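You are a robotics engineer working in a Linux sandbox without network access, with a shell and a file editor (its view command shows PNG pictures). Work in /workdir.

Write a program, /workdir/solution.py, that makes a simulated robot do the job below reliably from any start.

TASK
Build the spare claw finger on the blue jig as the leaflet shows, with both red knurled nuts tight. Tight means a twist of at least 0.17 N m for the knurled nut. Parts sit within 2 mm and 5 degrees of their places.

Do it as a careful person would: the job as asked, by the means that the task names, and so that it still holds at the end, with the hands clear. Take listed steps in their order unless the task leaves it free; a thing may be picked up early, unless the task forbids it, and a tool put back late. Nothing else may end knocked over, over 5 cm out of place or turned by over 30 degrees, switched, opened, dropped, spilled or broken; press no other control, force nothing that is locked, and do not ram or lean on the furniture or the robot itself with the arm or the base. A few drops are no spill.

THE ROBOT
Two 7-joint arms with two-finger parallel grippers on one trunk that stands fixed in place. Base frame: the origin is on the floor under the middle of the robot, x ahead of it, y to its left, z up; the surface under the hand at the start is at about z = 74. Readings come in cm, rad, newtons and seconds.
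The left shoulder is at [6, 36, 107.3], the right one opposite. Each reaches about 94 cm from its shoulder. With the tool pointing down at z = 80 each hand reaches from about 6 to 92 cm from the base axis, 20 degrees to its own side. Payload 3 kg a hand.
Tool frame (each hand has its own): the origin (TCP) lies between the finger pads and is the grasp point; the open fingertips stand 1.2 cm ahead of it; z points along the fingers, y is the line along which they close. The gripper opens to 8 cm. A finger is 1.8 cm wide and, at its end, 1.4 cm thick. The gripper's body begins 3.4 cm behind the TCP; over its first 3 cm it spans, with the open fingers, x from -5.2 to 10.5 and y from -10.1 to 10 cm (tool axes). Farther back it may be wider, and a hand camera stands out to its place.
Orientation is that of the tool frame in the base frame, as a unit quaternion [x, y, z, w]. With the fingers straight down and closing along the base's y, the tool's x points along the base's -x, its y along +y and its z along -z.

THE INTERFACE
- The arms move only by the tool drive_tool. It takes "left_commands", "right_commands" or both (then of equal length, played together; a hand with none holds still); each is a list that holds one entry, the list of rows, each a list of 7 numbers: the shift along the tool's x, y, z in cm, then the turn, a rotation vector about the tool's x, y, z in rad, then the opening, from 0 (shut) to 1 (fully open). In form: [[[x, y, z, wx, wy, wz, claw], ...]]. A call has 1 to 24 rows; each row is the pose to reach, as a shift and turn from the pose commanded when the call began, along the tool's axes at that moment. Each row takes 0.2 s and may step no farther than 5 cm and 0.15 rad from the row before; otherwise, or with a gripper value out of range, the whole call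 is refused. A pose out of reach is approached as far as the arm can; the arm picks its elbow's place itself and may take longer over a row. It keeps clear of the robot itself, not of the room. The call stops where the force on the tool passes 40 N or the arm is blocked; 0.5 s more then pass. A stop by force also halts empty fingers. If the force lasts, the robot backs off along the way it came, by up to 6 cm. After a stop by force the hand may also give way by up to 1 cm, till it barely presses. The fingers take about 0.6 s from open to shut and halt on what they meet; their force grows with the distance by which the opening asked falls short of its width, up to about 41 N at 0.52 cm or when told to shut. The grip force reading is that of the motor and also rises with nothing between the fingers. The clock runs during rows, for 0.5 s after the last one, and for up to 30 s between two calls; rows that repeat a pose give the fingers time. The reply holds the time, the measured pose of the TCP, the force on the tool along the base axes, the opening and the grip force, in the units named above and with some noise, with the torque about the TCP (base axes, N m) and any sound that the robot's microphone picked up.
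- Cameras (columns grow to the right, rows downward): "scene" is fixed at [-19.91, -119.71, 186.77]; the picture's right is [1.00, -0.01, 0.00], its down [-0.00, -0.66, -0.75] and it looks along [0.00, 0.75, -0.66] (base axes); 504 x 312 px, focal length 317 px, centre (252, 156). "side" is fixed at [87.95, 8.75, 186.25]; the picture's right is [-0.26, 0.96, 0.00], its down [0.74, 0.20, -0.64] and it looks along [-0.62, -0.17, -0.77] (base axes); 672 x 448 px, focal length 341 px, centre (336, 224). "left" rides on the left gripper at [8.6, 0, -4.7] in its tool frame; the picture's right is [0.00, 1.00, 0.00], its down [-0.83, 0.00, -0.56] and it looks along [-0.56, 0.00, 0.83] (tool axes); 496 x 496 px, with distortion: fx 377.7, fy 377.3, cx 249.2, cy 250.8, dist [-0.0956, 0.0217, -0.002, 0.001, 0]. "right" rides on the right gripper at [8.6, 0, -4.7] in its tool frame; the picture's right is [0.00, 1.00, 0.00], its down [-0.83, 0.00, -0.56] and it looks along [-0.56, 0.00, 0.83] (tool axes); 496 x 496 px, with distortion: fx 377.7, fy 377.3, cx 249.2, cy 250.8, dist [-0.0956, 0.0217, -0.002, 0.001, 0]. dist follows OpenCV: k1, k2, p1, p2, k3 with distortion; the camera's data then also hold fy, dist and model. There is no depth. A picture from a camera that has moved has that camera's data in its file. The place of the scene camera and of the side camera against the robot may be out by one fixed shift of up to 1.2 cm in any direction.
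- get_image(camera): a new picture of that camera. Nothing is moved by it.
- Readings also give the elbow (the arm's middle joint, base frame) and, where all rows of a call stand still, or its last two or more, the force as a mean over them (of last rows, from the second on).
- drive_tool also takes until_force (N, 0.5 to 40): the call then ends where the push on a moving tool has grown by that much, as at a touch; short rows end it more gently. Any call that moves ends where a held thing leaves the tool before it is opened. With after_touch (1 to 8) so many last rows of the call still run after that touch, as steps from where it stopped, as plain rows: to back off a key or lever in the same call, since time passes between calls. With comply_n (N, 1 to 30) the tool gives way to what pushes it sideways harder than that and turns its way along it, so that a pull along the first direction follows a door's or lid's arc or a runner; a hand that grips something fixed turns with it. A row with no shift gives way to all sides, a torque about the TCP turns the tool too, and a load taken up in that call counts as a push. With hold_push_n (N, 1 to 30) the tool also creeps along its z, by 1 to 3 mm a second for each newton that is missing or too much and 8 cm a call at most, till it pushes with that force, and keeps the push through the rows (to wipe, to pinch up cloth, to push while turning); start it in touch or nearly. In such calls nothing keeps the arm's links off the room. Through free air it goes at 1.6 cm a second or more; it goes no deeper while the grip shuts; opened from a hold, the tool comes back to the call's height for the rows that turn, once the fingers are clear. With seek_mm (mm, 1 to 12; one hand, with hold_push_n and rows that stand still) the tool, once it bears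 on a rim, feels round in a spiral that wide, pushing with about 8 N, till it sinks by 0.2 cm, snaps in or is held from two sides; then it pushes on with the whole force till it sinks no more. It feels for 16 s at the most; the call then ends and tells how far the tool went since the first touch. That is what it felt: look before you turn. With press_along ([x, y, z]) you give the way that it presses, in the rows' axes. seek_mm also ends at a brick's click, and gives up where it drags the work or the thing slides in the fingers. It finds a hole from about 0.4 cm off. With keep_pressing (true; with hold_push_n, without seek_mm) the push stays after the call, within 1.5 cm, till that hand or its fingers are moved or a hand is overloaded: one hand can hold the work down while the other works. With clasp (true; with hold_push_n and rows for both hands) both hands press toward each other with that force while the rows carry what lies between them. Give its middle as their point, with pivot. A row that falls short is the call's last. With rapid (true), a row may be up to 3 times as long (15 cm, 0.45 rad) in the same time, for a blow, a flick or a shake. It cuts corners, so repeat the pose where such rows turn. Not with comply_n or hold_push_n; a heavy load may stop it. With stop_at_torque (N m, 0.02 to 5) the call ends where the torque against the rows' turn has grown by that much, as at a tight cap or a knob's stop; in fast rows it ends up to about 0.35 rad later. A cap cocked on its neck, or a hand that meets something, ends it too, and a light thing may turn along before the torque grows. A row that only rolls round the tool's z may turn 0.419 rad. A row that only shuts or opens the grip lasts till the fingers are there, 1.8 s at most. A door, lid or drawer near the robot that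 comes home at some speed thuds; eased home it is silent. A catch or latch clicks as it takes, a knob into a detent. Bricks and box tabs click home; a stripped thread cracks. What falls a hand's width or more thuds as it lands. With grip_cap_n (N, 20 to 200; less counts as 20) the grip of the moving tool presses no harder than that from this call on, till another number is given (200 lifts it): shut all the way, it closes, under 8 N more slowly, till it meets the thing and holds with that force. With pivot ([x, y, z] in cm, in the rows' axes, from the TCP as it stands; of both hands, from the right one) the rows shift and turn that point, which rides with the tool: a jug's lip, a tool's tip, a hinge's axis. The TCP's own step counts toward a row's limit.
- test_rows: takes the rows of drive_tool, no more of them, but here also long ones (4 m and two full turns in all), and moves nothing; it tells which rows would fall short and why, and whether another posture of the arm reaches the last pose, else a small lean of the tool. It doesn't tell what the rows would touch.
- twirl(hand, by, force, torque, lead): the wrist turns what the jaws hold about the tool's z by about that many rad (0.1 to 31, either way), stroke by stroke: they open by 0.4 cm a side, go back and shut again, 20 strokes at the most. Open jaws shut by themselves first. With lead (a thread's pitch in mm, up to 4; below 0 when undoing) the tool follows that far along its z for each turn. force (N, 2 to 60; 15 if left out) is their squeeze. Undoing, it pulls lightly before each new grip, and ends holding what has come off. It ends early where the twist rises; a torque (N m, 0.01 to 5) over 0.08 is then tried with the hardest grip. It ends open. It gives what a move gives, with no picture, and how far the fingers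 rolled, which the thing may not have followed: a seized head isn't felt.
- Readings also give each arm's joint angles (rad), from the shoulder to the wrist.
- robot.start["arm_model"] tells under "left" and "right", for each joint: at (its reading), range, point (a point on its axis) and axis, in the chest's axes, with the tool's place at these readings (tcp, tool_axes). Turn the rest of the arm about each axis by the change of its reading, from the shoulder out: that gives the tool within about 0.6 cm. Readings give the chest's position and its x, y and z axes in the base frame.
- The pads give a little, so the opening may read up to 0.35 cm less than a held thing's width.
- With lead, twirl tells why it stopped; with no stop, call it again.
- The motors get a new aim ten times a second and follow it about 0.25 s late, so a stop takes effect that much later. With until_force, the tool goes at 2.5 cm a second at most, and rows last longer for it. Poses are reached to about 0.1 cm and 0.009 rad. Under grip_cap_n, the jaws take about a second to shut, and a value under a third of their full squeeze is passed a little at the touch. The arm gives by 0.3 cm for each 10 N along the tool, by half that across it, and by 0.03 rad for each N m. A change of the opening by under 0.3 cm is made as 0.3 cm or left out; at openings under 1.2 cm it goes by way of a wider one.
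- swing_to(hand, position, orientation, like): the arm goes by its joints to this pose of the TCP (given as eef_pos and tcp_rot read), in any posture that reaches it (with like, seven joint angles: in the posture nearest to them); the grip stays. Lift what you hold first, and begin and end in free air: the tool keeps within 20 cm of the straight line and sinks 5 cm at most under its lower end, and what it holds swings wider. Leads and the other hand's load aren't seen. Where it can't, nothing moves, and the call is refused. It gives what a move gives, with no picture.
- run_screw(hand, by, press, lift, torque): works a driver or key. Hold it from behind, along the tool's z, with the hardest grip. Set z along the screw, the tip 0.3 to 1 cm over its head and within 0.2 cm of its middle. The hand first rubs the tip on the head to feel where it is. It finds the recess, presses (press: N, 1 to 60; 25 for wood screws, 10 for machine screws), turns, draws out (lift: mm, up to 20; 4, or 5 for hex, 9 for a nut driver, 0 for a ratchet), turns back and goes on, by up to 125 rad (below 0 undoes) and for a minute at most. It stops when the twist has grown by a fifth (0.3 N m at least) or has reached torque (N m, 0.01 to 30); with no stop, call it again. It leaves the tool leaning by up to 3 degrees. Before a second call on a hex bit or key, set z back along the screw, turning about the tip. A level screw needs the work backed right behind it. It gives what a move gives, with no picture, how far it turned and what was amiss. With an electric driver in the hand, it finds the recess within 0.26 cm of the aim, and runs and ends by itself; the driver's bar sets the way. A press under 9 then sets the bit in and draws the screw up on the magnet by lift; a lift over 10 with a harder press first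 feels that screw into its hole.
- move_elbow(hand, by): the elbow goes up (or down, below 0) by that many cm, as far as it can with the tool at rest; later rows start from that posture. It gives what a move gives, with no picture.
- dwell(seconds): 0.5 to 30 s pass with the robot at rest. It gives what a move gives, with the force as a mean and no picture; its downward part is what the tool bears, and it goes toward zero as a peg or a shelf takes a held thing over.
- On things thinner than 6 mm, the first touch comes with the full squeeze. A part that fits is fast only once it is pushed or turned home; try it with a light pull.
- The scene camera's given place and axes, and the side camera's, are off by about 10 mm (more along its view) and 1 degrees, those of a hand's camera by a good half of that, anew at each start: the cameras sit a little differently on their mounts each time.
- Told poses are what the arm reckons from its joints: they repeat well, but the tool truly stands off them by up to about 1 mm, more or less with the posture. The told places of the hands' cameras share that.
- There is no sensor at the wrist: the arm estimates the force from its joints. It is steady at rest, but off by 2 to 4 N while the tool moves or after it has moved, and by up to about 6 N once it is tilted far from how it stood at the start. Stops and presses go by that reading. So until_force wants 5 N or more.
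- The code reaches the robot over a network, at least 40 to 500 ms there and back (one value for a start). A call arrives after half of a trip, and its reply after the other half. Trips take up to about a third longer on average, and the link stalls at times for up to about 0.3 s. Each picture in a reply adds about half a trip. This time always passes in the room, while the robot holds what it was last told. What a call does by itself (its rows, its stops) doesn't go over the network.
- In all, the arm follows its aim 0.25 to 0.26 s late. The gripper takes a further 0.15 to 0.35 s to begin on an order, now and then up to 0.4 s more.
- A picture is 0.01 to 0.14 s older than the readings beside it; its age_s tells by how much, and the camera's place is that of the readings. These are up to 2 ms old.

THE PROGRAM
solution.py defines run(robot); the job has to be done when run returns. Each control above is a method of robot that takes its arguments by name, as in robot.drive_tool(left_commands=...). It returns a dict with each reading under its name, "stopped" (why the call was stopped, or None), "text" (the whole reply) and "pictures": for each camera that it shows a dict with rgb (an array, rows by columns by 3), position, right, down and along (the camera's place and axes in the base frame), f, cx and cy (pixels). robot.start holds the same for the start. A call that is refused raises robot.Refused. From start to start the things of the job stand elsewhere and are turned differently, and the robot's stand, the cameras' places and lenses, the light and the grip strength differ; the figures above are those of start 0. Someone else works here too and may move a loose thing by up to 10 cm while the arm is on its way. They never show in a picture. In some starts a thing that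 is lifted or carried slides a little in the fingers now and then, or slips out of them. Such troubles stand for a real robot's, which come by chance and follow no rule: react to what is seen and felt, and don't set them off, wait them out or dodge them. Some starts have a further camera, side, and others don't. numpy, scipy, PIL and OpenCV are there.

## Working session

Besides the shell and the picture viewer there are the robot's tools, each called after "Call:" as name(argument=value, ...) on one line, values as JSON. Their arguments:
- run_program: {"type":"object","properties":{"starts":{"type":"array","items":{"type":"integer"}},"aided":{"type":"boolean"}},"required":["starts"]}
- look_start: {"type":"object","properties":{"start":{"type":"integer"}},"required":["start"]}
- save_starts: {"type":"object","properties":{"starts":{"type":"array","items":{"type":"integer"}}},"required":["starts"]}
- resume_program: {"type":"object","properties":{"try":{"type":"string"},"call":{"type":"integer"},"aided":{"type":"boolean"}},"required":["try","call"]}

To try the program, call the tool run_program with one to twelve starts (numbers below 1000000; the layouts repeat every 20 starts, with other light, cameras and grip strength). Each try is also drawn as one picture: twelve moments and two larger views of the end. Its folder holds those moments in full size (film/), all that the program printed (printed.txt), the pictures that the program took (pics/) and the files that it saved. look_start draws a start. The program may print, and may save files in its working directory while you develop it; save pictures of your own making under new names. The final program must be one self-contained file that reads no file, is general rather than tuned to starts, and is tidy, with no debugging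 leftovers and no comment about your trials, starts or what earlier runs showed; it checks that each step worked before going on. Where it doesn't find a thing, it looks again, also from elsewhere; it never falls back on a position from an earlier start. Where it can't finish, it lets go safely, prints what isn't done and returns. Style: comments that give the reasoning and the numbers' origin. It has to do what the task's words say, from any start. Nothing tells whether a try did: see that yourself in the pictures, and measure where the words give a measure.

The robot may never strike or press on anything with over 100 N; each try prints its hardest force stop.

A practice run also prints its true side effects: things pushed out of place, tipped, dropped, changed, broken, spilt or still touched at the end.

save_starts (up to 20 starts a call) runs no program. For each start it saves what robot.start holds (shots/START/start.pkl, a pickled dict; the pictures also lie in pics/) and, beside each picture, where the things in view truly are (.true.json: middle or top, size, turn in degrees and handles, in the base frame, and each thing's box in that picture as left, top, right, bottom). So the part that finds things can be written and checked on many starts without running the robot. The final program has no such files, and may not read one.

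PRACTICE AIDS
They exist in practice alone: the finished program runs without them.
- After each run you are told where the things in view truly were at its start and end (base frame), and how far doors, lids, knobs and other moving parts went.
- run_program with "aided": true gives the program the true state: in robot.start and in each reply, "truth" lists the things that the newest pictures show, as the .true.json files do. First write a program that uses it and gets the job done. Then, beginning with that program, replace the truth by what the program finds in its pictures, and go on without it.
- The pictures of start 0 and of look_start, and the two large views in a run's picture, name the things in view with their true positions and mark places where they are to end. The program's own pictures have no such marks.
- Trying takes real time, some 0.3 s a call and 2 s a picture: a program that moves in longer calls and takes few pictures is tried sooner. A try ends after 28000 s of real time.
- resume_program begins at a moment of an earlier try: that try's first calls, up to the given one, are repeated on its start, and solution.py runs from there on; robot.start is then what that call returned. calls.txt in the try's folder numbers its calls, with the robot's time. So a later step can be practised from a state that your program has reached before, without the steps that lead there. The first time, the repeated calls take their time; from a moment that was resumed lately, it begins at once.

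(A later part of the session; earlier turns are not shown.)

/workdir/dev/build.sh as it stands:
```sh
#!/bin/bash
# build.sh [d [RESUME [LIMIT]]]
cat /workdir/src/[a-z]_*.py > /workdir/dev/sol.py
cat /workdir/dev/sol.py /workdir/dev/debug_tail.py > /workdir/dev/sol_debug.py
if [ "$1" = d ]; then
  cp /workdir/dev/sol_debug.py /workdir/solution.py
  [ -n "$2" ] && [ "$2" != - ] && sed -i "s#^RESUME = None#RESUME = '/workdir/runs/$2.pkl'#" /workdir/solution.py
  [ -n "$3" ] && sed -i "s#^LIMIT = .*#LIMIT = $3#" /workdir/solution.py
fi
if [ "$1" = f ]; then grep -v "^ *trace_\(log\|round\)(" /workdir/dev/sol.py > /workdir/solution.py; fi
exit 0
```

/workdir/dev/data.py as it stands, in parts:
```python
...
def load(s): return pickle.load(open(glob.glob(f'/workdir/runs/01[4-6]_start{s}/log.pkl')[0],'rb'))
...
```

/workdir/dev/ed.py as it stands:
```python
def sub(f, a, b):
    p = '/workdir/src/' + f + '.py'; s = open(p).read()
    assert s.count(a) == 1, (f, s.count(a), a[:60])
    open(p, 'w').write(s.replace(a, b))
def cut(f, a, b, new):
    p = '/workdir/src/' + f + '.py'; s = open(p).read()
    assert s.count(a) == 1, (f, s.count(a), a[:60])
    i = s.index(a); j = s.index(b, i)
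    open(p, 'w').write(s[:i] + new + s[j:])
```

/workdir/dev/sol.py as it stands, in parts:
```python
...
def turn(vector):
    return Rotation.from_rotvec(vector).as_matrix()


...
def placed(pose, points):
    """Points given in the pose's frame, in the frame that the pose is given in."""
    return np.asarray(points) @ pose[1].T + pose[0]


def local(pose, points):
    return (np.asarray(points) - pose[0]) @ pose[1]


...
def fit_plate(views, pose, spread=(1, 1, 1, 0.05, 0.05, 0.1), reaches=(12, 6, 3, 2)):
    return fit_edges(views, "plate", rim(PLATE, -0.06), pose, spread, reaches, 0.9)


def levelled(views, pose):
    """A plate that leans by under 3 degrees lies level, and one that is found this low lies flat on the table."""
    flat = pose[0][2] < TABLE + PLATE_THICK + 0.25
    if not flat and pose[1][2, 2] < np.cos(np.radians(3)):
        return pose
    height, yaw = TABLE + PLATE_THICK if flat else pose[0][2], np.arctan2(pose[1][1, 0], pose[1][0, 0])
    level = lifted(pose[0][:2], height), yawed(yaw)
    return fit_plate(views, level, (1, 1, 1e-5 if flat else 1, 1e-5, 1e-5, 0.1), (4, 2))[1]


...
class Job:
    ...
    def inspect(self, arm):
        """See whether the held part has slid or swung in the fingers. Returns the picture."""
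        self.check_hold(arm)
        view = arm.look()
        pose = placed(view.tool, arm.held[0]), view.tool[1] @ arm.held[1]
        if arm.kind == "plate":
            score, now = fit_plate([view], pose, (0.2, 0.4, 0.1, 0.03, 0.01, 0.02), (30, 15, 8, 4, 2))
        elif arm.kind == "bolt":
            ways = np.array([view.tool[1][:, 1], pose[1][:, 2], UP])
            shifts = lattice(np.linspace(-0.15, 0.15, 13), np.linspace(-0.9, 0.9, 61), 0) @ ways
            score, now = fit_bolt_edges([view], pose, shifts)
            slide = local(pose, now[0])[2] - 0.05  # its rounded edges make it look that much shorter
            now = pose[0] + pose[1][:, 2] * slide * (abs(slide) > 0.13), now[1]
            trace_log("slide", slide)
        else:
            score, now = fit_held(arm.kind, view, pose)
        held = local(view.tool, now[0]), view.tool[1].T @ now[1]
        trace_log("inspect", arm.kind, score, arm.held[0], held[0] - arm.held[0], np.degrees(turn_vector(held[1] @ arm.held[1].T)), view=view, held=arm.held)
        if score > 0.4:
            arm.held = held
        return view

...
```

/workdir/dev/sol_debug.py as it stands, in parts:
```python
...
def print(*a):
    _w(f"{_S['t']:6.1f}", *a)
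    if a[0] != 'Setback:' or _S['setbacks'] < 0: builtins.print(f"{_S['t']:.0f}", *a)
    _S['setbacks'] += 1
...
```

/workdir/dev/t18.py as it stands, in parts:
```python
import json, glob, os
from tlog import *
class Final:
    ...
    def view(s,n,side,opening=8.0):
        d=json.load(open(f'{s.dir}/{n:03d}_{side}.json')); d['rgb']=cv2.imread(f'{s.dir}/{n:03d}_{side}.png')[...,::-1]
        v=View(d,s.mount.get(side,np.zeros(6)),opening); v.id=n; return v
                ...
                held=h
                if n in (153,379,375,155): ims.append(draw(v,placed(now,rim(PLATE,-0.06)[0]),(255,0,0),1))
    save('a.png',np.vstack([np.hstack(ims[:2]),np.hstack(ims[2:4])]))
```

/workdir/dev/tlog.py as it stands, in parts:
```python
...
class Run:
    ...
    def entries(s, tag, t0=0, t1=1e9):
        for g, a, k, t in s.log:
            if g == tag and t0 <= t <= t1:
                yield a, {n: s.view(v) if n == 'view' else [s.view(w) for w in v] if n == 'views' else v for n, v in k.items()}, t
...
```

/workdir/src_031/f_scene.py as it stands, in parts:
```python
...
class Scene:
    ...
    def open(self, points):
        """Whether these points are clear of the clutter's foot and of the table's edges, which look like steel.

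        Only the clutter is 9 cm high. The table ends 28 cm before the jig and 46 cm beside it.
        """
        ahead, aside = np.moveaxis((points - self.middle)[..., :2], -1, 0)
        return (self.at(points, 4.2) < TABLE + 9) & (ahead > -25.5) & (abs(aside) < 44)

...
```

View /workdir/dev/a.png

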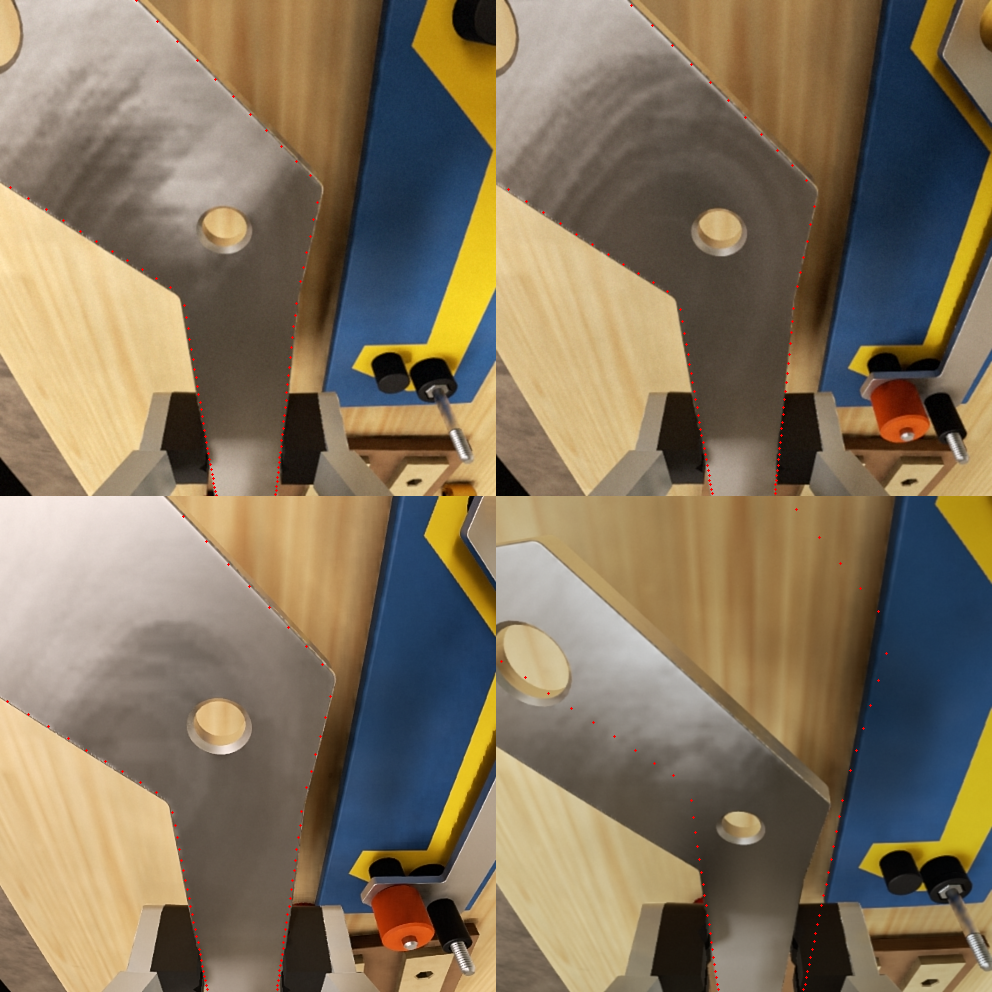

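```bash
cd /workdir/dev; python - <<'E'
from ed import *
sub('d_jig', '''def levelled(views, pose):''', '''def fit_held_plate(view, pose):
    """(score, pose) of a plate in the fingers that was gripped at this pose.

    It may have slid along its bar or down the pads, or swung about them. Such a pose has to suit clearly better.
    """
    fits = []
    for along, down, swing in product((0, -0.8, 0.8, -1.6, 1.6, -2.4, 2.4), (0, 0.7), (0, -0.2, 0.2)):
        start = placed(view.tool, (along, 0, down)), view.tool[1] @ turn([0, swing, 0])
        start = placed(start, local(view.tool, pose[0])), start[1] @ view.tool[1].T @ pose[1]
        score, now = fit_plate([view], start, (0.2, 0.4, 0.1, 0.03, 0.01, 0.02), (30, 15, 8, 4, 2))
        fits.append((score - 0.1 * bool(along or down or swing) - 0.03 * (bool(down) + bool(swing)), now))
    return max(fits, key=lambda fit: fit[0])


def levelled(views, pose):''')
sub('i_job', '''fit_plate([view], pose, (0.2, 0.4, 0.1, 0.03, 0.01, 0.02), (30, 15, 8, 4, 2))''', '''fit_held_plate(view, pose)''')
E
./build.sh; sed -i 's/sc,now=fit_plate(\[v\],pose,.*/t0=time.time(); sc,now=fit_held_plate(v,pose); dt=time.time()-t0/; s/^import json, glob, os/import json, glob, os, time/; s/if n in (153,379,375,155)/if n in (208,265,242,155)/' t18.py; python t18.py | grep -v rails
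cat > t19.py <<'E'
from tlog import *
import time
out=[]
runs=[d.split('/')[-2] for d in sorted(glob.glob('/workdir/runs/0*/log.pkl')) if d.split('/')[-2][:3] in ('023','024','028','029','032','037')]
for run in runs[int(sys.argv[1])::2]:
    r=Run(run)
    for a,k,t in r.entries('inspect'):
        if a[0]!='plate': continue
        v=k['view']; held=k['held']
        T=[x for x in v.truth if x['name']=='finger plate']
        pose = placed(v.tool, held[0]), v.tool[1] @ held[1]
        if not T: continue
        mid=lambda p: placed(p,(-.5,.4,-.2))
        tr=min(T,key=lambda x:np.linalg.norm(x['centre']-mid(pose)))
        if np.linalg.norm(tr['centre']-mid(pose))>4: continue
        t0=time.time(); new=fit_held_plate(v,pose); dt=time.time()-t0
        old=fit_plate([v], pose, (0.2, 0.4, 0.1, 0.03, 0.01, 0.02), (30, 15, 8, 4, 2))
        out.append(dict(run=run,t=t,dt=dt,tilt=tr['tilt'],score=[old[0],new[0]],err=[(mid(p)-tr['centre'])@v.tool[1] for p in (pose,old[1],new[1])],ptilt=[np.degrees(np.arccos(min(1,p[1][2,2]))) for p in (pose,old[1],new[1])]))
pickle.dump(out,open(f'insr{sys.argv[1]}.pkl','wb'))
E
export OMP_NUM_THREADS=1; python t19.py 0 & python t19.py 1; wait; python - <<'E'
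import pickle, numpy as np
np.set_printoptions(suppress=True, precision=2, linewidth=200)
D=pickle.load(open('insr0.pkl','rb'))+pickle.load(open('insr1.pkl','rb'))
print(len(D),'time',np.mean([d['dt'] for d in D]))
e=np.array([d['err'] for d in D]); print('median abs err prior/old/new',np.median(abs(e),0), 'mean', e.mean(0)[1])
for d in D:
    if abs(d['score'][0]-d['score'][1])>1e-6 or d['score'][0]<0.4 or np.abs(d['err'][1]).max()>.25: print(d['run'],int(d['t']),np.array(d['score']),*d['err'],np.array(d['ptilt']).round(),d['tilt'])
E
```

```text
041_start127 mount [ 0.19 -0.47 -0.35 -0.   -0.   -0.  ] jig L [53.48 11.96 74.01] R [53.46 12.   74.  ] 0.07 -0.17
    153 0.48 [-0.11  0.03  0.19] [ 2.26 -0.17  0.37]
    379 0.34 [-0.15  0.07  0.07] [ 0.68 -0.93 -0.01]
    390 0.28 [ 0.65 -0.    0.29] [ 0.9  -0.2   0.37]
    403 0.39 [-0.   -0.03  0.13] [0.24 1.3  0.31]
    435 0.37 [-0.04  0.04  0.22] [ 1.23 -0.13  0.3 ]
041_start128 mount [ 0.19 -0.52  0.43  0.01  0.   -0.  ] jig L [53.57 17.02 74.  ] R [53.49 17.06 74.  ] -0.15 0.12
    162 0.52 [-0.13  0.03  0.15] [0.94 1.19 0.61]
    175 0.82 [0.04 0.03 0.09] [ 0.39 -9.5   0.27]
    187 0.83 [0.   0.   0.02] [-0.82 -8.66 -0.17]
    375 0.76 [-0.01  0.05  0.25] [0.91 1.5  0.4 ]
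    387 0.67 [0.56 0.01 0.22] [0.21 1.18 0.56]
    399 0.75 [0.01 0.01 0.08] [-0.07 -2.05 -0.25]
    434 0.67 [-0.05  0.04  0.19] [0.82 1.52 0.45]
    447 0.76 [0.03 0.01 0.01] [ 0.53 -2.57  0.35]
    459 0.72 [0.   0.01 0.  ] [ 0.18 -2.   -0.06]
041_start124 mount [-0.26  0.71  1.06  0.01 -0.    0.  ] jig L [58.51  2.04 74.  ] R [58.51  2.02 73.99] 0.26 -0.32
    208 0.19 [0.41 0.03 0.5 ] [0.59 0.1  0.49]
    221 0.27 [ 0.01  0.02 -0.14] [ 0.07  0.25 -0.17]
    232 0.24 [-0.    0.   -0.01] [ 0.05 -0.37  0.01]
    265 0.13 [0.02 0.04 0.01] [ 0.02 -0.62 -0.57]
041_start130 mount [-0.13 -0.28  1.04 -0.    0.   -0.  ] jig L [58.56  7.06 74.  ] R [58.57  6.99 74.  ] 0.39 -0.25
    155 0.39 [-2.71 -0.01  1.18] [-4.35  3.35  0.69]
    167 0.56 [ 0.04  0.03 -0.67] [  6.96 -15.63   0.23]
    180 0.70 [-0.02  0.    0.03] [1.36 0.44 0.29]
    230 0.78 [0.16 0.01 0.29] [0.06 0.35 0.27]
    242 0.51 [ 2.24  0.   -0.56] [ 0.26 10.49 -0.  ]
    259 0.39 [-0.12  0.02 -0.32] [ 1.38  5.69 -0.24]
115 time 0.2781251513439676
median abs err prior/old/new [[0.09 0.04 0.09]
 [0.07 0.04 0.07]
 [0.07 0.04 0.07]] mean [-0.08  0.02  0.07]
023_start44 448 [0.33 0.33] [-0.07  0.01 -0.14] [-0.06  0.01  0.11] [-0.06  0.01  0.11] [0. 1. 1.] 0
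028_start63 362 [0.26 0.26] [-0.12 -0.04 -0.12] [-0.12 -0.07 -0.  ] [-0.12 -0.07 -0.  ] [0. 1. 1.] 0
028_start63 617 [0.4 0.4] [-0.11  0.   -0.14] [-0.15  0.02  0.03] [-0.15  0.02  0.03] [0. 1. 1.] 0
037_start102 225 [0.76 0.76] [-0.15  0.05  0.16] [-0.15  0.05  0.37] [-0.15  0.05  0.37] [ 0. 10. 10.] 12
023_start59 185 [0.37 0.37] [-0.04 -0.02 -0.07] [-0.12  0.16 -0.01] [-0.12  0.16 -0.01] [0. 1. 1.] 0
023_start59 528 [0.35 0.35] [-0.04  0.01 -0.05] [-0.04  0.09 -0.  ] [-0.04  0.09 -0.  ] [0. 0. 0.] 1
024_start51 376 [0.32 0.32] [-0.1   0.09 -0.11] [-0.1   0.1   0.01] [-0.1   0.1   0.01] [0. 1. 1.] 1
024_start59 183 [0.26 0.26] [-0.06  0.04 -0.11] [-0.15  0.27 -0.29] [-0.15  0.27 -0.29] [0. 3. 3.] 0
024_start59 506 [0.3 0.3] [-0.07  0.09 -0.08] [-0.29  0.34  0.04] [-0.29  0.34  0.04] [0. 3. 3.] 0
028_start74 403 [0.25 0.25] [-0.1   0.05 -0.06] [-0.12  0.1   0.11] [-0.12  0.1   0.11] [0. 1. 1.] 0
028_start78 249 [0.34 0.34] [-0.03  0.06 -0.07] [-0.06  0.14  0.09] [-0.06  0.14  0.09] [0. 1. 1.] 0
028_start78 690 [0.23 0.23] [-0.06  0.03 -0.09] [-0.11  0.21 -0.23] [-0.11  0.21 -0.23] [0. 2. 2.] 0
032_start49 1497 [0.23 0.23] [-0.15 -0.03 -0.13] [-0.17  0.01  0.02] [-0.17  0.01  0.02] [0. 1. 1.] 0
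```

View /workdir/dev/a.png

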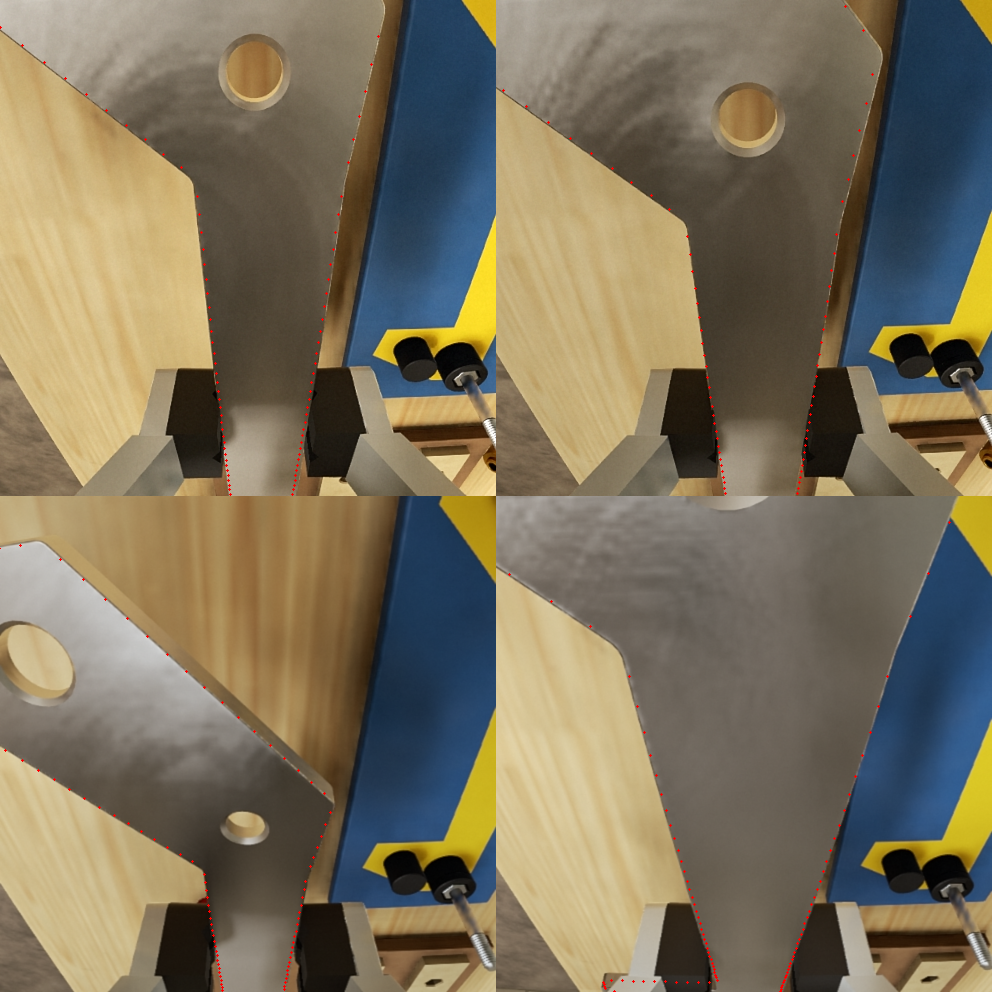

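```bash
cd /workdir; md5sum solution.py src_038/solution_038.txt; wc -l solution.py; awk 'length>120' solution.py | wc -l; cd dev; python lint.py; diff -rq ../src ../src_038
```

```text
6489489ebb72f20c537688b819cda34b  solution.py
6489489ebb72f20c537688b819cda34b  src_038/solution_038.txt
1992 solution.py
0
Files ../src/d_jig.py and ../src_038/d_jig.py differ
Files ../src/i_job.py and ../src_038/i_job.py differ
Only in ../src_038: solution_038.txt
```

```bash
cd /workdir; wc -l src/*.py; sed -n 1,420p solution.py
```

```text
   107 src/a_head.py
    77 src/b_view.py
   127 src/c_maps.py
   219 src/d_jig.py
   221 src/e_parts.py
   170 src/f_scene.py
   242 src/g_arm.py
   101 src/h_grip.py
   762 src/i_job.py
  2026 total
"""Builds the spare claw finger on its jig, in the leaflet's order.

The hand cameras are first calibrated on the jig. Then the work goes in rounds:
find the next part, grip it, see how it sits in the fingers, lower it by touch,
and count it only once it is seen in its place. A part that lies or is upside
down is first stood up, by way of the left hand if need be. Whatever fails is a
Setback, after which the hands are freed and the table is looked over again.
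The right hand handles the small parts, the left one the plates.
"""
from collections import Counter, namedtuple
from contextlib import suppress
from itertools import product

import cv2
import numpy as np
from scipy.spatial.transform import Rotation

# ---------------------------------------------------------------------------
# Geometry. Lengths are in cm, angles in rad. A pose is (position, rotation).
# ---------------------------------------------------------------------------
UP = np.array([0.0, 0.0, 1.0])
DOWN = np.diag([-1.0, 1.0, -1.0])  # the tool with its fingers straight down
TABLE = 74.0

# A hand camera's nominal place in its tool frame (columns: right, down, along).
CAMERA_AT = np.array([8.6, 0.0, -4.73])
CAMERA_AXES = np.array([[0, 1, 0], [-0.827, 0, -0.562], [-0.562, 0, 0.827]]).T

# The jig, measured in hand-camera pictures. Its frame lies on the table under
# its middle, with y along its length. Outlines run clockwise seen from above.
JIG_TOP = 1.0
JIG_BLUE = np.array([(-4.485, -10.98), (-4.485, 10.98), (4.485, 10.98), (4.485, -10.98)])
JIG_YELLOW = np.array([
    (-3.33, -7.293), (-2.956, -5.584), (0.192, -5.584), (0.007, 4.307),
    (-3.63, 7.527), (-3.176, 10.0), (-1.124, 10.234), (2.62, 6.495),
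    (2.406, 4.416), (2.41, -8.271), (1.497, -9.414), (0.141, -9.412)])
POST_TOP = 2.4
SOCKETS = np.array([(0.8, -7.6), (1.0, 5.7)])
ROLLER_POST, BUSHING_POST = np.array([(-1.6, -6.9), (-1.8, 8.5)])
POSTS = list(zip((*SOCKETS, ROLLER_POST, BUSHING_POST), (1.0, 1.0, 0.8, 0.8)))  # each with its radius

# A plate, in the frame that the jig has when the plate lies on it, with z = 0 on its upper face.
PLATE = np.array([
    (-3.1, -7.2), (-2.8, -5.8), (0.4, -5.8), (0.2, 4.4), (-3.4, 7.6), (-3.0, 9.8),
    (-1.2, 10.0), (2.4, 6.4), (2.2, 4.4), (2.2, -8.2), (1.4, -9.2), (0.2, -9.2)])
PLATE_THICK = 0.4


def box(x0, x1, y0, y1):
    return np.array([(x0, y0), (x0, y1), (x1, y1), (x1, y0)], float)


# The board on and round which the small parts lie, with its two pale blocks and two pegs.
BOARD, BOARD_TOP = box(-9.1, 9.1, -9.1, 9.1), 1.1
BLOCKS, BLOCK_TOP = [box(-1.7, 1.7, -2.7, 8.3), box(4.3, 7.3, -2.7, 8.3)], 1.7
PEGS, PEG_TOP = np.array([(0, -5.6), (5.8, -5.6)]), 2.3


def turn(vector):
    return Rotation.from_rotvec(vector).as_matrix()


def turn_vector(rotation):
    return Rotation.from_matrix(rotation).as_rotvec()


def yawed(angle):
    return turn(UP * angle)


def unit(vector):
    return vector / (np.linalg.norm(vector, axis=-1, keepdims=True) + 1e-12)


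def lifted(xy, z):
    xy = np.asarray(xy, float)
    return np.concatenate([xy, np.full(xy.shape[:-1] + (1,), z)], -1)


def lattice(xs, ys, zs):
    return np.stack(np.meshgrid(xs, ys, zs), -1).reshape(-1, 3)


def placed(pose, points):
    """Points given in the pose's frame, in the frame that the pose is given in."""
    return np.asarray(points) @ pose[1].T + pose[0]


def local(pose, points):
    return (np.asarray(points) - pose[0]) @ pose[1]


def nudged(pose, step):
    """The pose after a shift (step[:3]) and a turn (step[3:]) in its own axes."""
    return pose[0] + pose[1] @ step[:3], pose[1] @ turn(step[3:6])


def rim(polygon, z, spacing=0.3):
    """Points along a clockwise polygon, clear of its corners, and their outward normals."""
    points, normals = [], []
    for a, b in zip(polygon, np.roll(polygon, -1, 0)):
        length = np.linalg.norm(b - a)
        along = (b - a) / length
        for s in np.linspace(0.25, length - 0.25, max(2, int(length / spacing))):
            points.append(a + s * along)
            normals.append((-along[1], along[0]))
    return lifted(points, z), lifted(normals, 0)


# ---------------------------------------------------------------------------
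# Pictures
# ---------------------------------------------------------------------------
class View:
    """A hand-camera picture with the pose of the camera and of the tool."""

    def __init__(self, picture, mount, opening):
        self.rgb = picture["rgb"].astype(np.float32)
        self.focal = np.array([picture["f"], picture.get("fy", picture["f"])])
        self.centre = np.array([picture["cx"], picture["cy"]])
        self.dist = np.array(picture.get("dist", np.zeros(5)), float)
        axes = np.array([picture["right"], picture["down"], picture["along"]]).T
        self.told = np.array(picture["position"], float), turn(turn_vector(axes))
        tool_axes = self.told[1] @ turn(turn_vector(CAMERA_AXES)).T
        self.tool = self.told[0] - tool_axes @ CAMERA_AT, tool_axes
        self.pose = nudged(self.told, mount)
        self.opening = opening
        self.maps = {}

    def project(self, points, pose=None):
        q = local(pose or self.pose, points)
        depth = np.maximum(q[..., 2], 0.1)
        x, y = q[..., 0] / depth, q[..., 1] / depth
        k1, k2, p1, p2 = self.dist[:4]
        r2 = np.minimum(x * x + y * y, 2)  # the lens model holds only near the picture
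        radial = 1 + k1 * r2 + k2 * r2 * r2
        bent = np.stack([x * radial + 2 * p1 * x * y + p2 * (r2 + 2 * x * x),
                         y * radial + 2 * p2 * x * y + p1 * (r2 + 2 * y * y)], -1)
        return bent * self.focal + self.centre

    def rays(self, pixels):
        """Unit directions, in the base frame, in which these pixels look."""
        xy = ((np.asarray(pixels, float) - self.centre) / self.focal).reshape(-1, 1, 2)
        xy = cv2.undistortPoints(xy, np.eye(3), self.dist).reshape(-1, 2)
        return unit(lifted(xy, 1) @ self.pose[1].T)

    def on_plane(self, pixels, z):
        rays = self.rays(pixels)
        return self.pose[0] + rays * ((z - self.pose[0][2]) / np.minimum(rays[:, 2:], -0.02))

    def __getitem__(self, name):
        if name not in self.maps:
            self.maps[name] = MAPS[name](self).astype(np.float32)
        return self.maps[name]


def sample(image, pixels, outside=None):
    """Bilinear samples of an image at an array of pixel places."""
    grid = np.asarray(pixels, np.float32)
    if grid.size == 0:
        return np.zeros(grid.shape[:-1])
    flat = grid.reshape(-1, grid.shape[-2], 2)
    border = cv2.BORDER_REPLICATE if outside is None else cv2.BORDER_CONSTANT
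    values = cv2.remap(image, flat, None, cv2.INTER_LINEAR, borderMode=border, borderValue=outside or 0)
    return values.reshape(grid.shape[:-1] + image.shape[2:])


def trace(view, name, points, normals, reach, least, along=None):
    """Where the map `name` falls off fastest near a model's edge points.

    Returns which points have such an edge, its pixels and its normals in the picture.
    """
    pixels = view.project(points)
    tangent = view.project(points + 0.01 * (np.cross(UP, normals) if along is None else along)) - pixels
    across = unit(tangent[:, ::-1] * (1, -1))
    across *= np.sign(((view.project(points + 0.01 * normals) - pixels) * across).sum(1))[:, None]
    steps = np.arange(-reach - 2, reach + 2.1, 0.5)
    line = pixels[:, None] + across[:, None] * steps[:, None]
    profile = sample(view[name], line)
    fall, steps = profile[:, :-2] - profile[:, 2:], steps[1:-1]
    best = fall[:, 3:-3].argmax(1) + 3
    height = fall[np.arange(len(fall)), best]
    weight = np.clip(fall - 0.25 * height[:, None], 0, None) * (abs(steps - steps[best, None]) <= 2)
    found = pixels + across * ((weight @ steps) / (weight.sum(1) + 1e-9))[:, None]
    return (height > least) & (sample(view["clear"], found, 0) > 0.99), found, across


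def finger_pieces(opening):
    """Corners of the convex pieces of both fingers in the tool frame.

    The pad is 1.8 wide, 1.4 thick at its end and rounded there; behind it the
    finger slants outward to the gripper's body.
    """
    tip = [(0.5, 0, 1.4, 1.2), (0.9, 0, 1.4, 0.8), (0.9, 0, 1.6, -0.7)]
    shank = [(0.95, 0.9, 1.8, -0.7), (1.05, 1.3, 2.7, -3.0), (1.05, 1.3, 2.7, -3.6)]
    return [np.array([(sx * x, side * (opening / 2 + y), z)
                      for x, inner, outer, z in piece for y in (inner, outer) for sx in (-1, 1)])
            for side in (-1, 1) for piece in (tip, shank)]


def clear_map(view, margin=3):
    """1 where the picture shows the room, 0 at its border and on the own fingers."""
    clear = np.zeros(view.rgb.shape[:2], np.uint8)
    clear[3:-3, 3:-3] = 1
    for piece in finger_pieces(view.opening):
        hull = cv2.convexHull(view.project(placed(view.tool, piece)).round().astype(np.int32))
        cv2.fillConvexPoly(clear, hull, 0)
        cv2.polylines(clear, [hull], True, 0, 2 * margin)
    return clear


def blue_map(view):
    red, _, blue = view.rgb.transpose(2, 0, 1)
    return blue - red


def yellow_map(view):
    red, green, blue = view.rgb.transpose(2, 0, 1)
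    return (red + green) / 2 - blue


def jig_map(view):
    """+1 on the jig's blue, -1 on its yellow, 0 elsewhere."""
    red, green, blue = cv2.blur(view.rgb, (3, 3)).transpose(2, 0, 1) + 4
    return 1.0 * ((blue > 1.3 * red) & (blue > 1.1 * green)) - ((blue < 0.4 * green) & (green > 0.7 * red))


def ramp(values, low, high):
    return np.clip((values - low) / (high - low), 0, 1)


def tone_map(view):
    """Per pixel: greyness, hue and brightness.

    Table and boards are all of wood, whose blue-to-red ratio lies on one line
    over brightness. Greyness is the height above that line, so it does not
    depend on the light or the camera's cast. Hue is 0 for red, 1 for yellow.
    """
    red, green, blue = cv2.GaussianBlur(view.rgb, (0, 0), 0.6).transpose(2, 0, 1) + 6
    ratio, hue = blue / red, (green - blue) / np.maximum(red - blue, 4)
    wood = (view["clear"] > 0) & (ratio > 0.25) & (ratio < 0.8) & (hue > 0.35) & (red > 50)
    # Two made-up points on the usual line keep the fit sound where little wood shows.
    line = np.polyfit(np.r_[red[wood][::7], [60, 220] * 50], np.r_[ratio[wood][::7], [0.42, 0.66] * 50], 1)
    return np.dstack([ratio - np.polyval(line, red), hue, np.maximum(red - 0.6 * blue, 0.45 * blue)])


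def vivid_map(low, high):
    def vivid(view):
        grey, hue, bright = view["tone"].transpose(2, 0, 1)
        return (ramp(grey, -0.08, -0.2) * ramp(hue, low - 0.04, low + 0.04)
                * ramp(hue, high + 0.04, high - 0.04) * ramp(bright, 22, 38))
    return vivid


def nut_map(view):
    """Red, but for the bore: a spot much darker than the red that encloses it."""
    red = vivid_map(-0.3, 0.16)(view)
    bright = red * view["tone"][..., 2]
    around = cv2.morphologyEx(bright, cv2.MORPH_CLOSE, cv2.getStructuringElement(cv2.MORPH_ELLIPSE, (25, 25)))
    return red * ramp(view["tone"][..., 2] / (around + 1), 0.5, 0.7)


def near_blue(view, size):
    return cv2.dilate(np.uint8((view["tone"][..., 0] > 0.9) & (view["tone"][..., 2] > 25)), np.ones((size, size))) > 0


def brass_map(view):
    """Glints, and yellow that may be the jig's, tell nothing."""
    grey, hue, _ = view["tone"].transpose(2, 0, 1)
    unsure = (near_blue(view, 61) & (hue > 0.75) & (grey < 0)) | ((view.rgb[..., 1] > 240) & (hue > 0.75))
    return np.where(unsure, np.nan, vivid_map(0.33, 1.0)(view))


def steel_map(view):
    grey, _, bright = view["tone"].transpose(2, 0, 1)
    # Against the light the table has a grey sheen. Where the jig's blue blurs into wood, a grey seam arises.
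    sheen = cv2.medianBlur(np.uint8(1000 * np.clip(grey, 0, 0.2)), 61) / 1000
    seam = near_blue(view, 7) & (grey < 0.9)
    return np.where(seam, np.nan, ramp(grey - sheen, 0.05, 0.2) * ramp(bright, 18, 28) * (grey < 0.9))


def dark_map(view):
    """Black, but not the jig's blue in the shade."""
    grey, _, bright = view["tone"].transpose(2, 0, 1)
    return ramp(bright - 60 * np.clip(grey, 0, 0.35), 36, 18) * ramp(cv2.blur(view["blue"], (3, 3)), 24, 12)


def brown_map(view):
    """1 on wood that is redder than the table, -1 on other wood."""
    hue, wood = view["tone"][..., 1], 1 - view["foreign"]
    table = np.percentile(hue[wood > 0], 70) if wood.any() else 0
    return wood * (2 * ramp(table - hue, 0.05, 0.15) - 1)


def plate_map(view):
    grey, _, bright = view["tone"].transpose(2, 0, 1)
    return 100 * ramp(grey, 0.02, 0.3) * ramp(grey, 0.9, 0.6) * ramp(bright, 20, 45)


def foreign_map(view):
    """1 on all that is not wood."""
    return abs(view["tone"][..., 0]) > 0.12


def slope_map(rightward, downward):
    return lambda view: cv2.Sobel(cv2.GaussianBlur(view.rgb, (0, 0), 0.8), -1, rightward, downward) / 8


MAPS = {"clear": clear_map, "blue": blue_map, "yellow": yellow_map, "jig": jig_map, "tone": tone_map,
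        "brown": brown_map, "light": lambda view: view.rgb[..., 1], "plate": plate_map, "foreign": foreign_map,
        "rightward": slope_map(1, 0), "downward": slope_map(0, 1),
        "bolt": steel_map, "spacer": dark_map, "nut": nut_map, "roller": vivid_map(0.1, 0.45), "bushing": brass_map}


# ---------------------------------------------------------------------------
# Flat things: a search over the whole plane, then a fit to their edges
# ---------------------------------------------------------------------------
def summed(views, name, grid):
    """A map's sum over the views at these points, and the number of views that show each."""
    total, count = 0, 0
    for view in views:
        pixels = view.project(grid)
        seen = sample(view["clear"], pixels, 0) * (local(view.pose, grid)[..., 2] > 1)
        total, count = total + seen * sample(view[name], pixels), count + seen
    return total, count


def from_above(views, name, middle, half, z, cell):
    """The mean of a map over the views, on a level square at height z; rows run along x."""
    ticks = np.arange(-half, half + cell / 2, cell)
    grid = lifted(np.stack(np.meshgrid(ticks, ticks, indexing="ij"), -1) + middle[:2], z)
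    total, count = summed(views, name, grid)
    return (np.zeros(grid.shape[:2]) + total / (count + 1e-3)).astype(np.float32), grid


def match(plan, grid, layers, yaws, count=1):
    """The best level poses of a pattern of (polygon, value) layers in a plan.

    Returns (score, pose) pairs; the score is 1 where the plan equals the pattern.
    """
    cell = grid[1, 0, 0] - grid[0, 0, 0]
    half = int(max(np.linalg.norm(polygon, axis=1).max() for polygon, _ in layers) / cell) + 2
    scores = []
    for yaw in yaws:
        pattern = np.zeros((2 * half + 1,) * 2, np.float32)
        for polygon, value in layers:
            corners = (polygon @ yawed(yaw)[:2, :2].T / cell + half)[:, ::-1]
            cv2.fillPoly(pattern, [(corners * 16).round().astype(np.int32)], value, shift=4)
        scores.append(cv2.filter2D(plan, -1, pattern / (pattern ** 2).sum(), borderType=cv2.BORDER_CONSTANT))
    scores, found = np.array(scores), []
    for _ in range(count):
        k, i, j = np.unravel_index(scores.argmax(), scores.shape)
        found.append((float(scores[k, i, j]), (grid[i, j].copy(), yawed(yaws[k]))))
        scores[:, np.linalg.norm(grid - grid[i, j], axis=-1) < 3.5] = -1
    return found


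def find_jig(view, middle, half, yaws):
    """The jig's rough pose from one picture, or None."""
    plan, grid = from_above([view], "jig", middle, half, TABLE + JIG_TOP, 0.4)
    score, (at, axes) = match(plan, grid, [(JIG_BLUE, 1), (JIG_YELLOW, -1)], yaws)[0]
    return (at - UP * JIG_TOP, axes) if score > 0.5 else None


def jig_edges(view, jig, reach, covered=False):
    """The jig's edges in a picture: (points in the jig's frame, pixels, normals in the picture).

    Of the blue slab only the upper edges that face away are sharp outlines.
    `covered` leaves out the yellow outline, for when a plate lies over it.
    """
    eye = local(jig, view.pose[0])
    points, normals = rim(JIG_BLUE, JIG_TOP - 0.06)
    away = ((eye - points) * normals).sum(1) < -0.5
    outlines = [("blue", points[away], normals[away])]
    if not covered:
        points, normals = rim(JIG_YELLOW, JIG_TOP + 0.06)
        free = np.ones(len(points), bool)
        for height in np.linspace(0, POST_TOP - JIG_TOP, 5):
            passing = points + (eye - points) * height / (eye[2] - JIG_TOP)
            for post, _ in POSTS:
                free &= np.linalg.norm(passing[:, :2] - post, axis=1) > 1.2
        outlines.append(("yellow", points[free], normals[free]))
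    found = []
    for name, points, normals in outlines:
        ok, pixels, across = trace(view, name, placed(jig, points), normals @ jig[1].T, reach, 8)
        found.append((points[ok], pixels[ok], across[ok]))
    return [np.concatenate(column) for column in zip(*found)]


def edge_gaps(view, camera, thing, edges):
    points, pixels, across = edges
    return ((view.project(placed(thing, points), camera) - pixels) * across).sum(1)


def solve(gaps, spread, scales, start=0):
    """The step that closes the gaps best, each of its numbers held to its expected spread.

    One Gauss-Newton round is made for each of `scales`; gaps far above it barely count.
    """
    spread = np.asarray(spread, float)
    x, one = start / spread, np.eye(len(spread))
    for scale in scales:
        gap = gaps(x * spread)
        slope = np.stack([(gaps((x + 0.004 * e) * spread) - gap) / 0.004 for e in one])
        weighted = slope / (scale ** 2 + gap ** 2)
        x -= np.linalg.solve(weighted @ slope.T + one, weighted @ gap + x)
    return x * spread


def calibrate(views, jig):
    """The true mount of a hand camera and the jig's pose, from pictures of the jig.

    Each picture is first fitted alone. The mount and the jig then have to
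    explain all fits, each up to the arm's own error of 0.5 mm and 1.5 mrad.
    """
    fits = []
    for view in views:
        seen = find_jig(view, jig[0], 14, [turn_vector(jig[1])[2] + d for d in (-0.04, 0, 0.04)])
        if seen is None:
            continue
        for reach in (14, 8, 4, 2):
```

```bash
cd /workdir; cat src/h_grip.py; cat dev/t18.py
```

```text
# ---------------------------------------------------------------------------
# Choosing a grip
# ---------------------------------------------------------------------------
# The line of closing always crosses the part's axis. A grip's pitch is the angle by which
# the part's top is turned from the palm toward the side without the camera.
WIDTH = {"bolt": 0.6, "spacer": 1.3, "roller": 2.2, "bushing": 1.6, "nut": 2.3, "plate": 1.9}
# How far a part may lean as it is let go and still come to stand, from its foot's size and its height.
MAY_LEAN = {"bolt": 8, "spacer": 15, "roller": 36, "bushing": 8, "nut": 30}
# What is done with the part next, and the cost of that.
BUILD, STAND, PASS, SHIFT = "build it in", "stand it up", "pass it over", "lay it in the open"
COST = {BUILD: 0, STAND: 3, PASS: 5, SHIFT: 10}
Grip = namedtuple("Grip", "tool width opening top then")


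def corners_of(kind):
    if kind == "plate":
        return np.concatenate([lifted(PLATE, 0), rim(PLATE, -PLATE_THICK, 0.7)[0]])
    return np.concatenate(part_hulls(kind))


def pitch_of(held):
    """0 for a part that is held by its ends, so that the hand stays upright."""
    x, y, z = held[1][:, 2]
    return np.arctan2(-x, -z) if abs(y) < 0.7 else 0.0


def holds(kind, standing):
    """Ways to hold a part: (pitch in degrees, the held point on its axis, that point's z in the tool, next, cost)."""
    lean = MAY_LEAN[kind]
    # From above, the fingertips have to end over the part's foot; a deeper grip is the firmer one.
    points = {"bolt": (1.05,), "nut": (0.35, 0.6, 0.85)}.get(kind, (0.15, 0.5, 0.9))
    for pitch in (0, 10, -10, 20, -20, 30, -30, 40, -40, 50, -50, -60, -70):
        # The hand can lean 22 degrees toward its camera and 40 away from it before it meets the table.
        if -40 - lean <= pitch <= 22 + lean:
            exact = kind in ("bolt", "nut")
            then = BUILD if (standing and pitch == 0 if exact else abs(pitch) <= 20) else STAND
            for rank, point in enumerate(points):
                yield pitch, point, 0.45, then, 0.8 * rank + abs(pitch) / 30
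    for rank, z in enumerate((0.45, 0.6, 0.75, 0.9, 1.0)):
        if kind == "nut":
            for pitch in (180, 165, 195, 150, 135, 120):
                yield pitch, 0.25, z, PASS, 0.5 * rank + abs(pitch - 180) / 60
        else:
            # From the side, the top has to stick out far enough for the other hand.
            for extra, point in enumerate((-0.45, -0.2) if kind == "bolt" else (-1.1,)):
                for pitch in (90, 102):
                    yield pitch, point, z, PASS, 0.5 * rank + extra + (pitch - 90) / 20
        for point in {"bolt": (0, 0.7, 1.4, 2.0), "nut": (0.25,)}.get(kind, (0, 0.6, -0.6, 1.1)):
            for pitch in (90, -90, 65, -65, 115, -115):
                yield pitch, point, z, SHIFT, 0.5 * rank + abs(abs(pitch) - 90) / 30


def ways_to_grip(kind, pose):
    """All grips, whatever is in their way, as (cost, tool pose, width, the part's top, what is done next)."""
    centre, axis = pose[0], pose[1][:, 2]
    for top in (axis,) if kind in ("bolt", "nut") else (axis, -axis):
        frames = [pointing(top) @ yawed(np.arctan2(top[1], top[0]) + roll) for roll in ANGLES]
        for pitch, point, z, then, cost in holds(kind, axis[2] > 0.999):
            held_so = upright_tool(0, -np.radians(pitch))
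            for axes in (frame @ held_so for frame in frames):
                yield COST[then] + cost, (centre + top * point - axes[:, 2] * z, axes), WIDTH[kind], top, then
    # What lies along an edge or in a groove can be lifted out by its ends, with the pads off its axis if need be.
    length = np.ptp(corners_of(kind)[:, 2])
    for side, roll in product((1, -1), ANGLES):
        axes = pointing(side * axis) @ yawed(roll) @ turn([np.pi / 2, 0, 0])
        for x, z in product((0, -0.6, 0.6), (0.45, 0.75, 1.0)):
            yield COST[SHIFT] + abs(x) + 4 * z, (centre - axes @ (x, 0, z), axes), length, axis, SHIFT


def grips(arm, kind, pose, scene):
    """The grips that keep clear of everything, best first."""
    found, clouds = [], {}
    for cost, tool, width, top, then in ways_to_grip(kind, pose):
        axes = tool[1]
        if axes[2, 2] > -0.7:
            continue
        # Leaning costs, sideways most; so does a long turn of the wrist to the yaw of building in.
        cost += 2 * (1 + axes[2, 2]) + 3 * abs(axes[2, 1]) + 0.15 * (1 - axes[0, 0])
        for gap, narrow in ((1.3, 0), (0.9, 0.5), (0.6, 1.5)):
            if (width, gap) not in clouds:
                clouds[width, gap] = hand_points(width + gap, width)
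            points = placed(tool, clouds[width, gap])
            for margin, tight in ((0.6, 0), (0.35, 0.7), (0.2, 2), (0.1, 5)):
                room = scene.room(points, margin)
                if room > 0.07:
                    found.append((cost + narrow + tight + 3 * max(0, 0.25 - room), clouds[width, gap],
                                  Grip(tool, width, width + gap, top, then)))
                    break
    for _, cloud, grip in sorted(found, key=lambda entry: entry[0]):
        approach = (placed(backed(grip.tool, by), cloud) for by in (1, 2.2, 3.5))
        if arm.allows(grip.tool) and all(scene.room(points, 0.2) > 0.1 for points in approach):
            yield grip


def tool_for(held, centre, yaw, lean=0.0):
    """The tool pose that puts the held part's middle at `centre`, upright but for `lean`."""
    pitch = pitch_of(held)
    axes = upright_tool(yaw, -pitch + np.sign(pitch) * lean)
    return centre - axes @ held[0], axes
import json, glob, os, time
from tlog import *
class Final:
    def __init__(s, run):
        s.dir=f'/workdir/runs/{run}/pics'
        s.mount={}; s.jig={}
        for side in ('left','right'):
            ns=sorted(int(os.path.basename(f).split('_')[0]) for f in glob.glob(f'{s.dir}/*_{side}.png'))[1:]
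            if side=='left':
                jig=find_jig(s.view(ns[0],side), np.array([58,5,TABLE]),30,np.radians(np.arange(0,360,3))); ns=ns[1:]
            s.mount[side],jig=calibrate([s.view(n,side) for n in ns[:4]],jig); s.jig[side]=jig
    def view(s,n,side,opening=8.0):
        d=json.load(open(f'{s.dir}/{n:03d}_{side}.json')); d['rgb']=cv2.imread(f'{s.dir}/{n:03d}_{side}.png')[...,::-1]
        v=View(d,s.mount.get(side,np.zeros(6)),opening); v.id=n; return v
def on_rails(F,ns):
    views=[F.view(n,'left',3.7) for n in ns]
    tool=views[-1].tool; axes=tool[1]@upright_tool(-np.pi/2).T
    pose=(tool[0]-UP*4.5-axes@PLATE_GRIP,axes)
    share,pose=fit_plate(views,pose,reaches=(20,10,4,2)); pose=levelled(views,pose)
    tool=placed(pose,PLATE_GRIP),pose[1]@upright_tool(-np.pi/2)
    return share,pose,(local(tool,pose[0]),tool[1].T@pose[1])
if __name__=='__main__':
    ims=[]
    for run,seqs in (('041_start127',[((142,145),(153,)),((367,370),(379,390,403)),((423,426),(435,))]),('041_start128',[((149,153),(162,175,187)),((364,367),(375,387,399)),((424,427),(434,447,459))]),('041_start124',[((195,198),(208,221,232)),((252,255),(265,))]),('041_start130',[((142,145),(155,167,180)),((219,222),(230,242,259))])):
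        F=Final(run); print(run,'mount',F.mount['left'],'jig L',F.jig['left'][0],'R',F.jig['right'][0], np.degrees(turn_vector(F.jig['left'][1])[2]).round(2), np.degrees(turn_vector(F.jig['right'][1])[2]).round(2))
        for ns,held_ns in seqs:
            share,pose,held=on_rails(F,ns); print(' rails %.2f'%share,pose[0])
            for n in held_ns:
                v=F.view(n,'left',1.8); pose=placed(v.tool,held[0]),v.tool[1]@held[1]
                t0=time.time(); sc,now=fit_held_plate(v,pose); dt=time.time()-t0
                h=local(v.tool,now[0]),v.tool[1].T@now[1]
                print('   ',n,'%.2f'%sc,h[0]-held[0],np.degrees(turn_vector(h[1]@held[1].T)))
                held=h
                if n in (208,265,242,155): ims.append(draw(v,placed(now,rim(PLATE,-0.06)[0]),(255,0,0),1))
    save('a.png',np.vstack([np.hstack(ims[:2]),np.hstack(ims[2:4])]))
```

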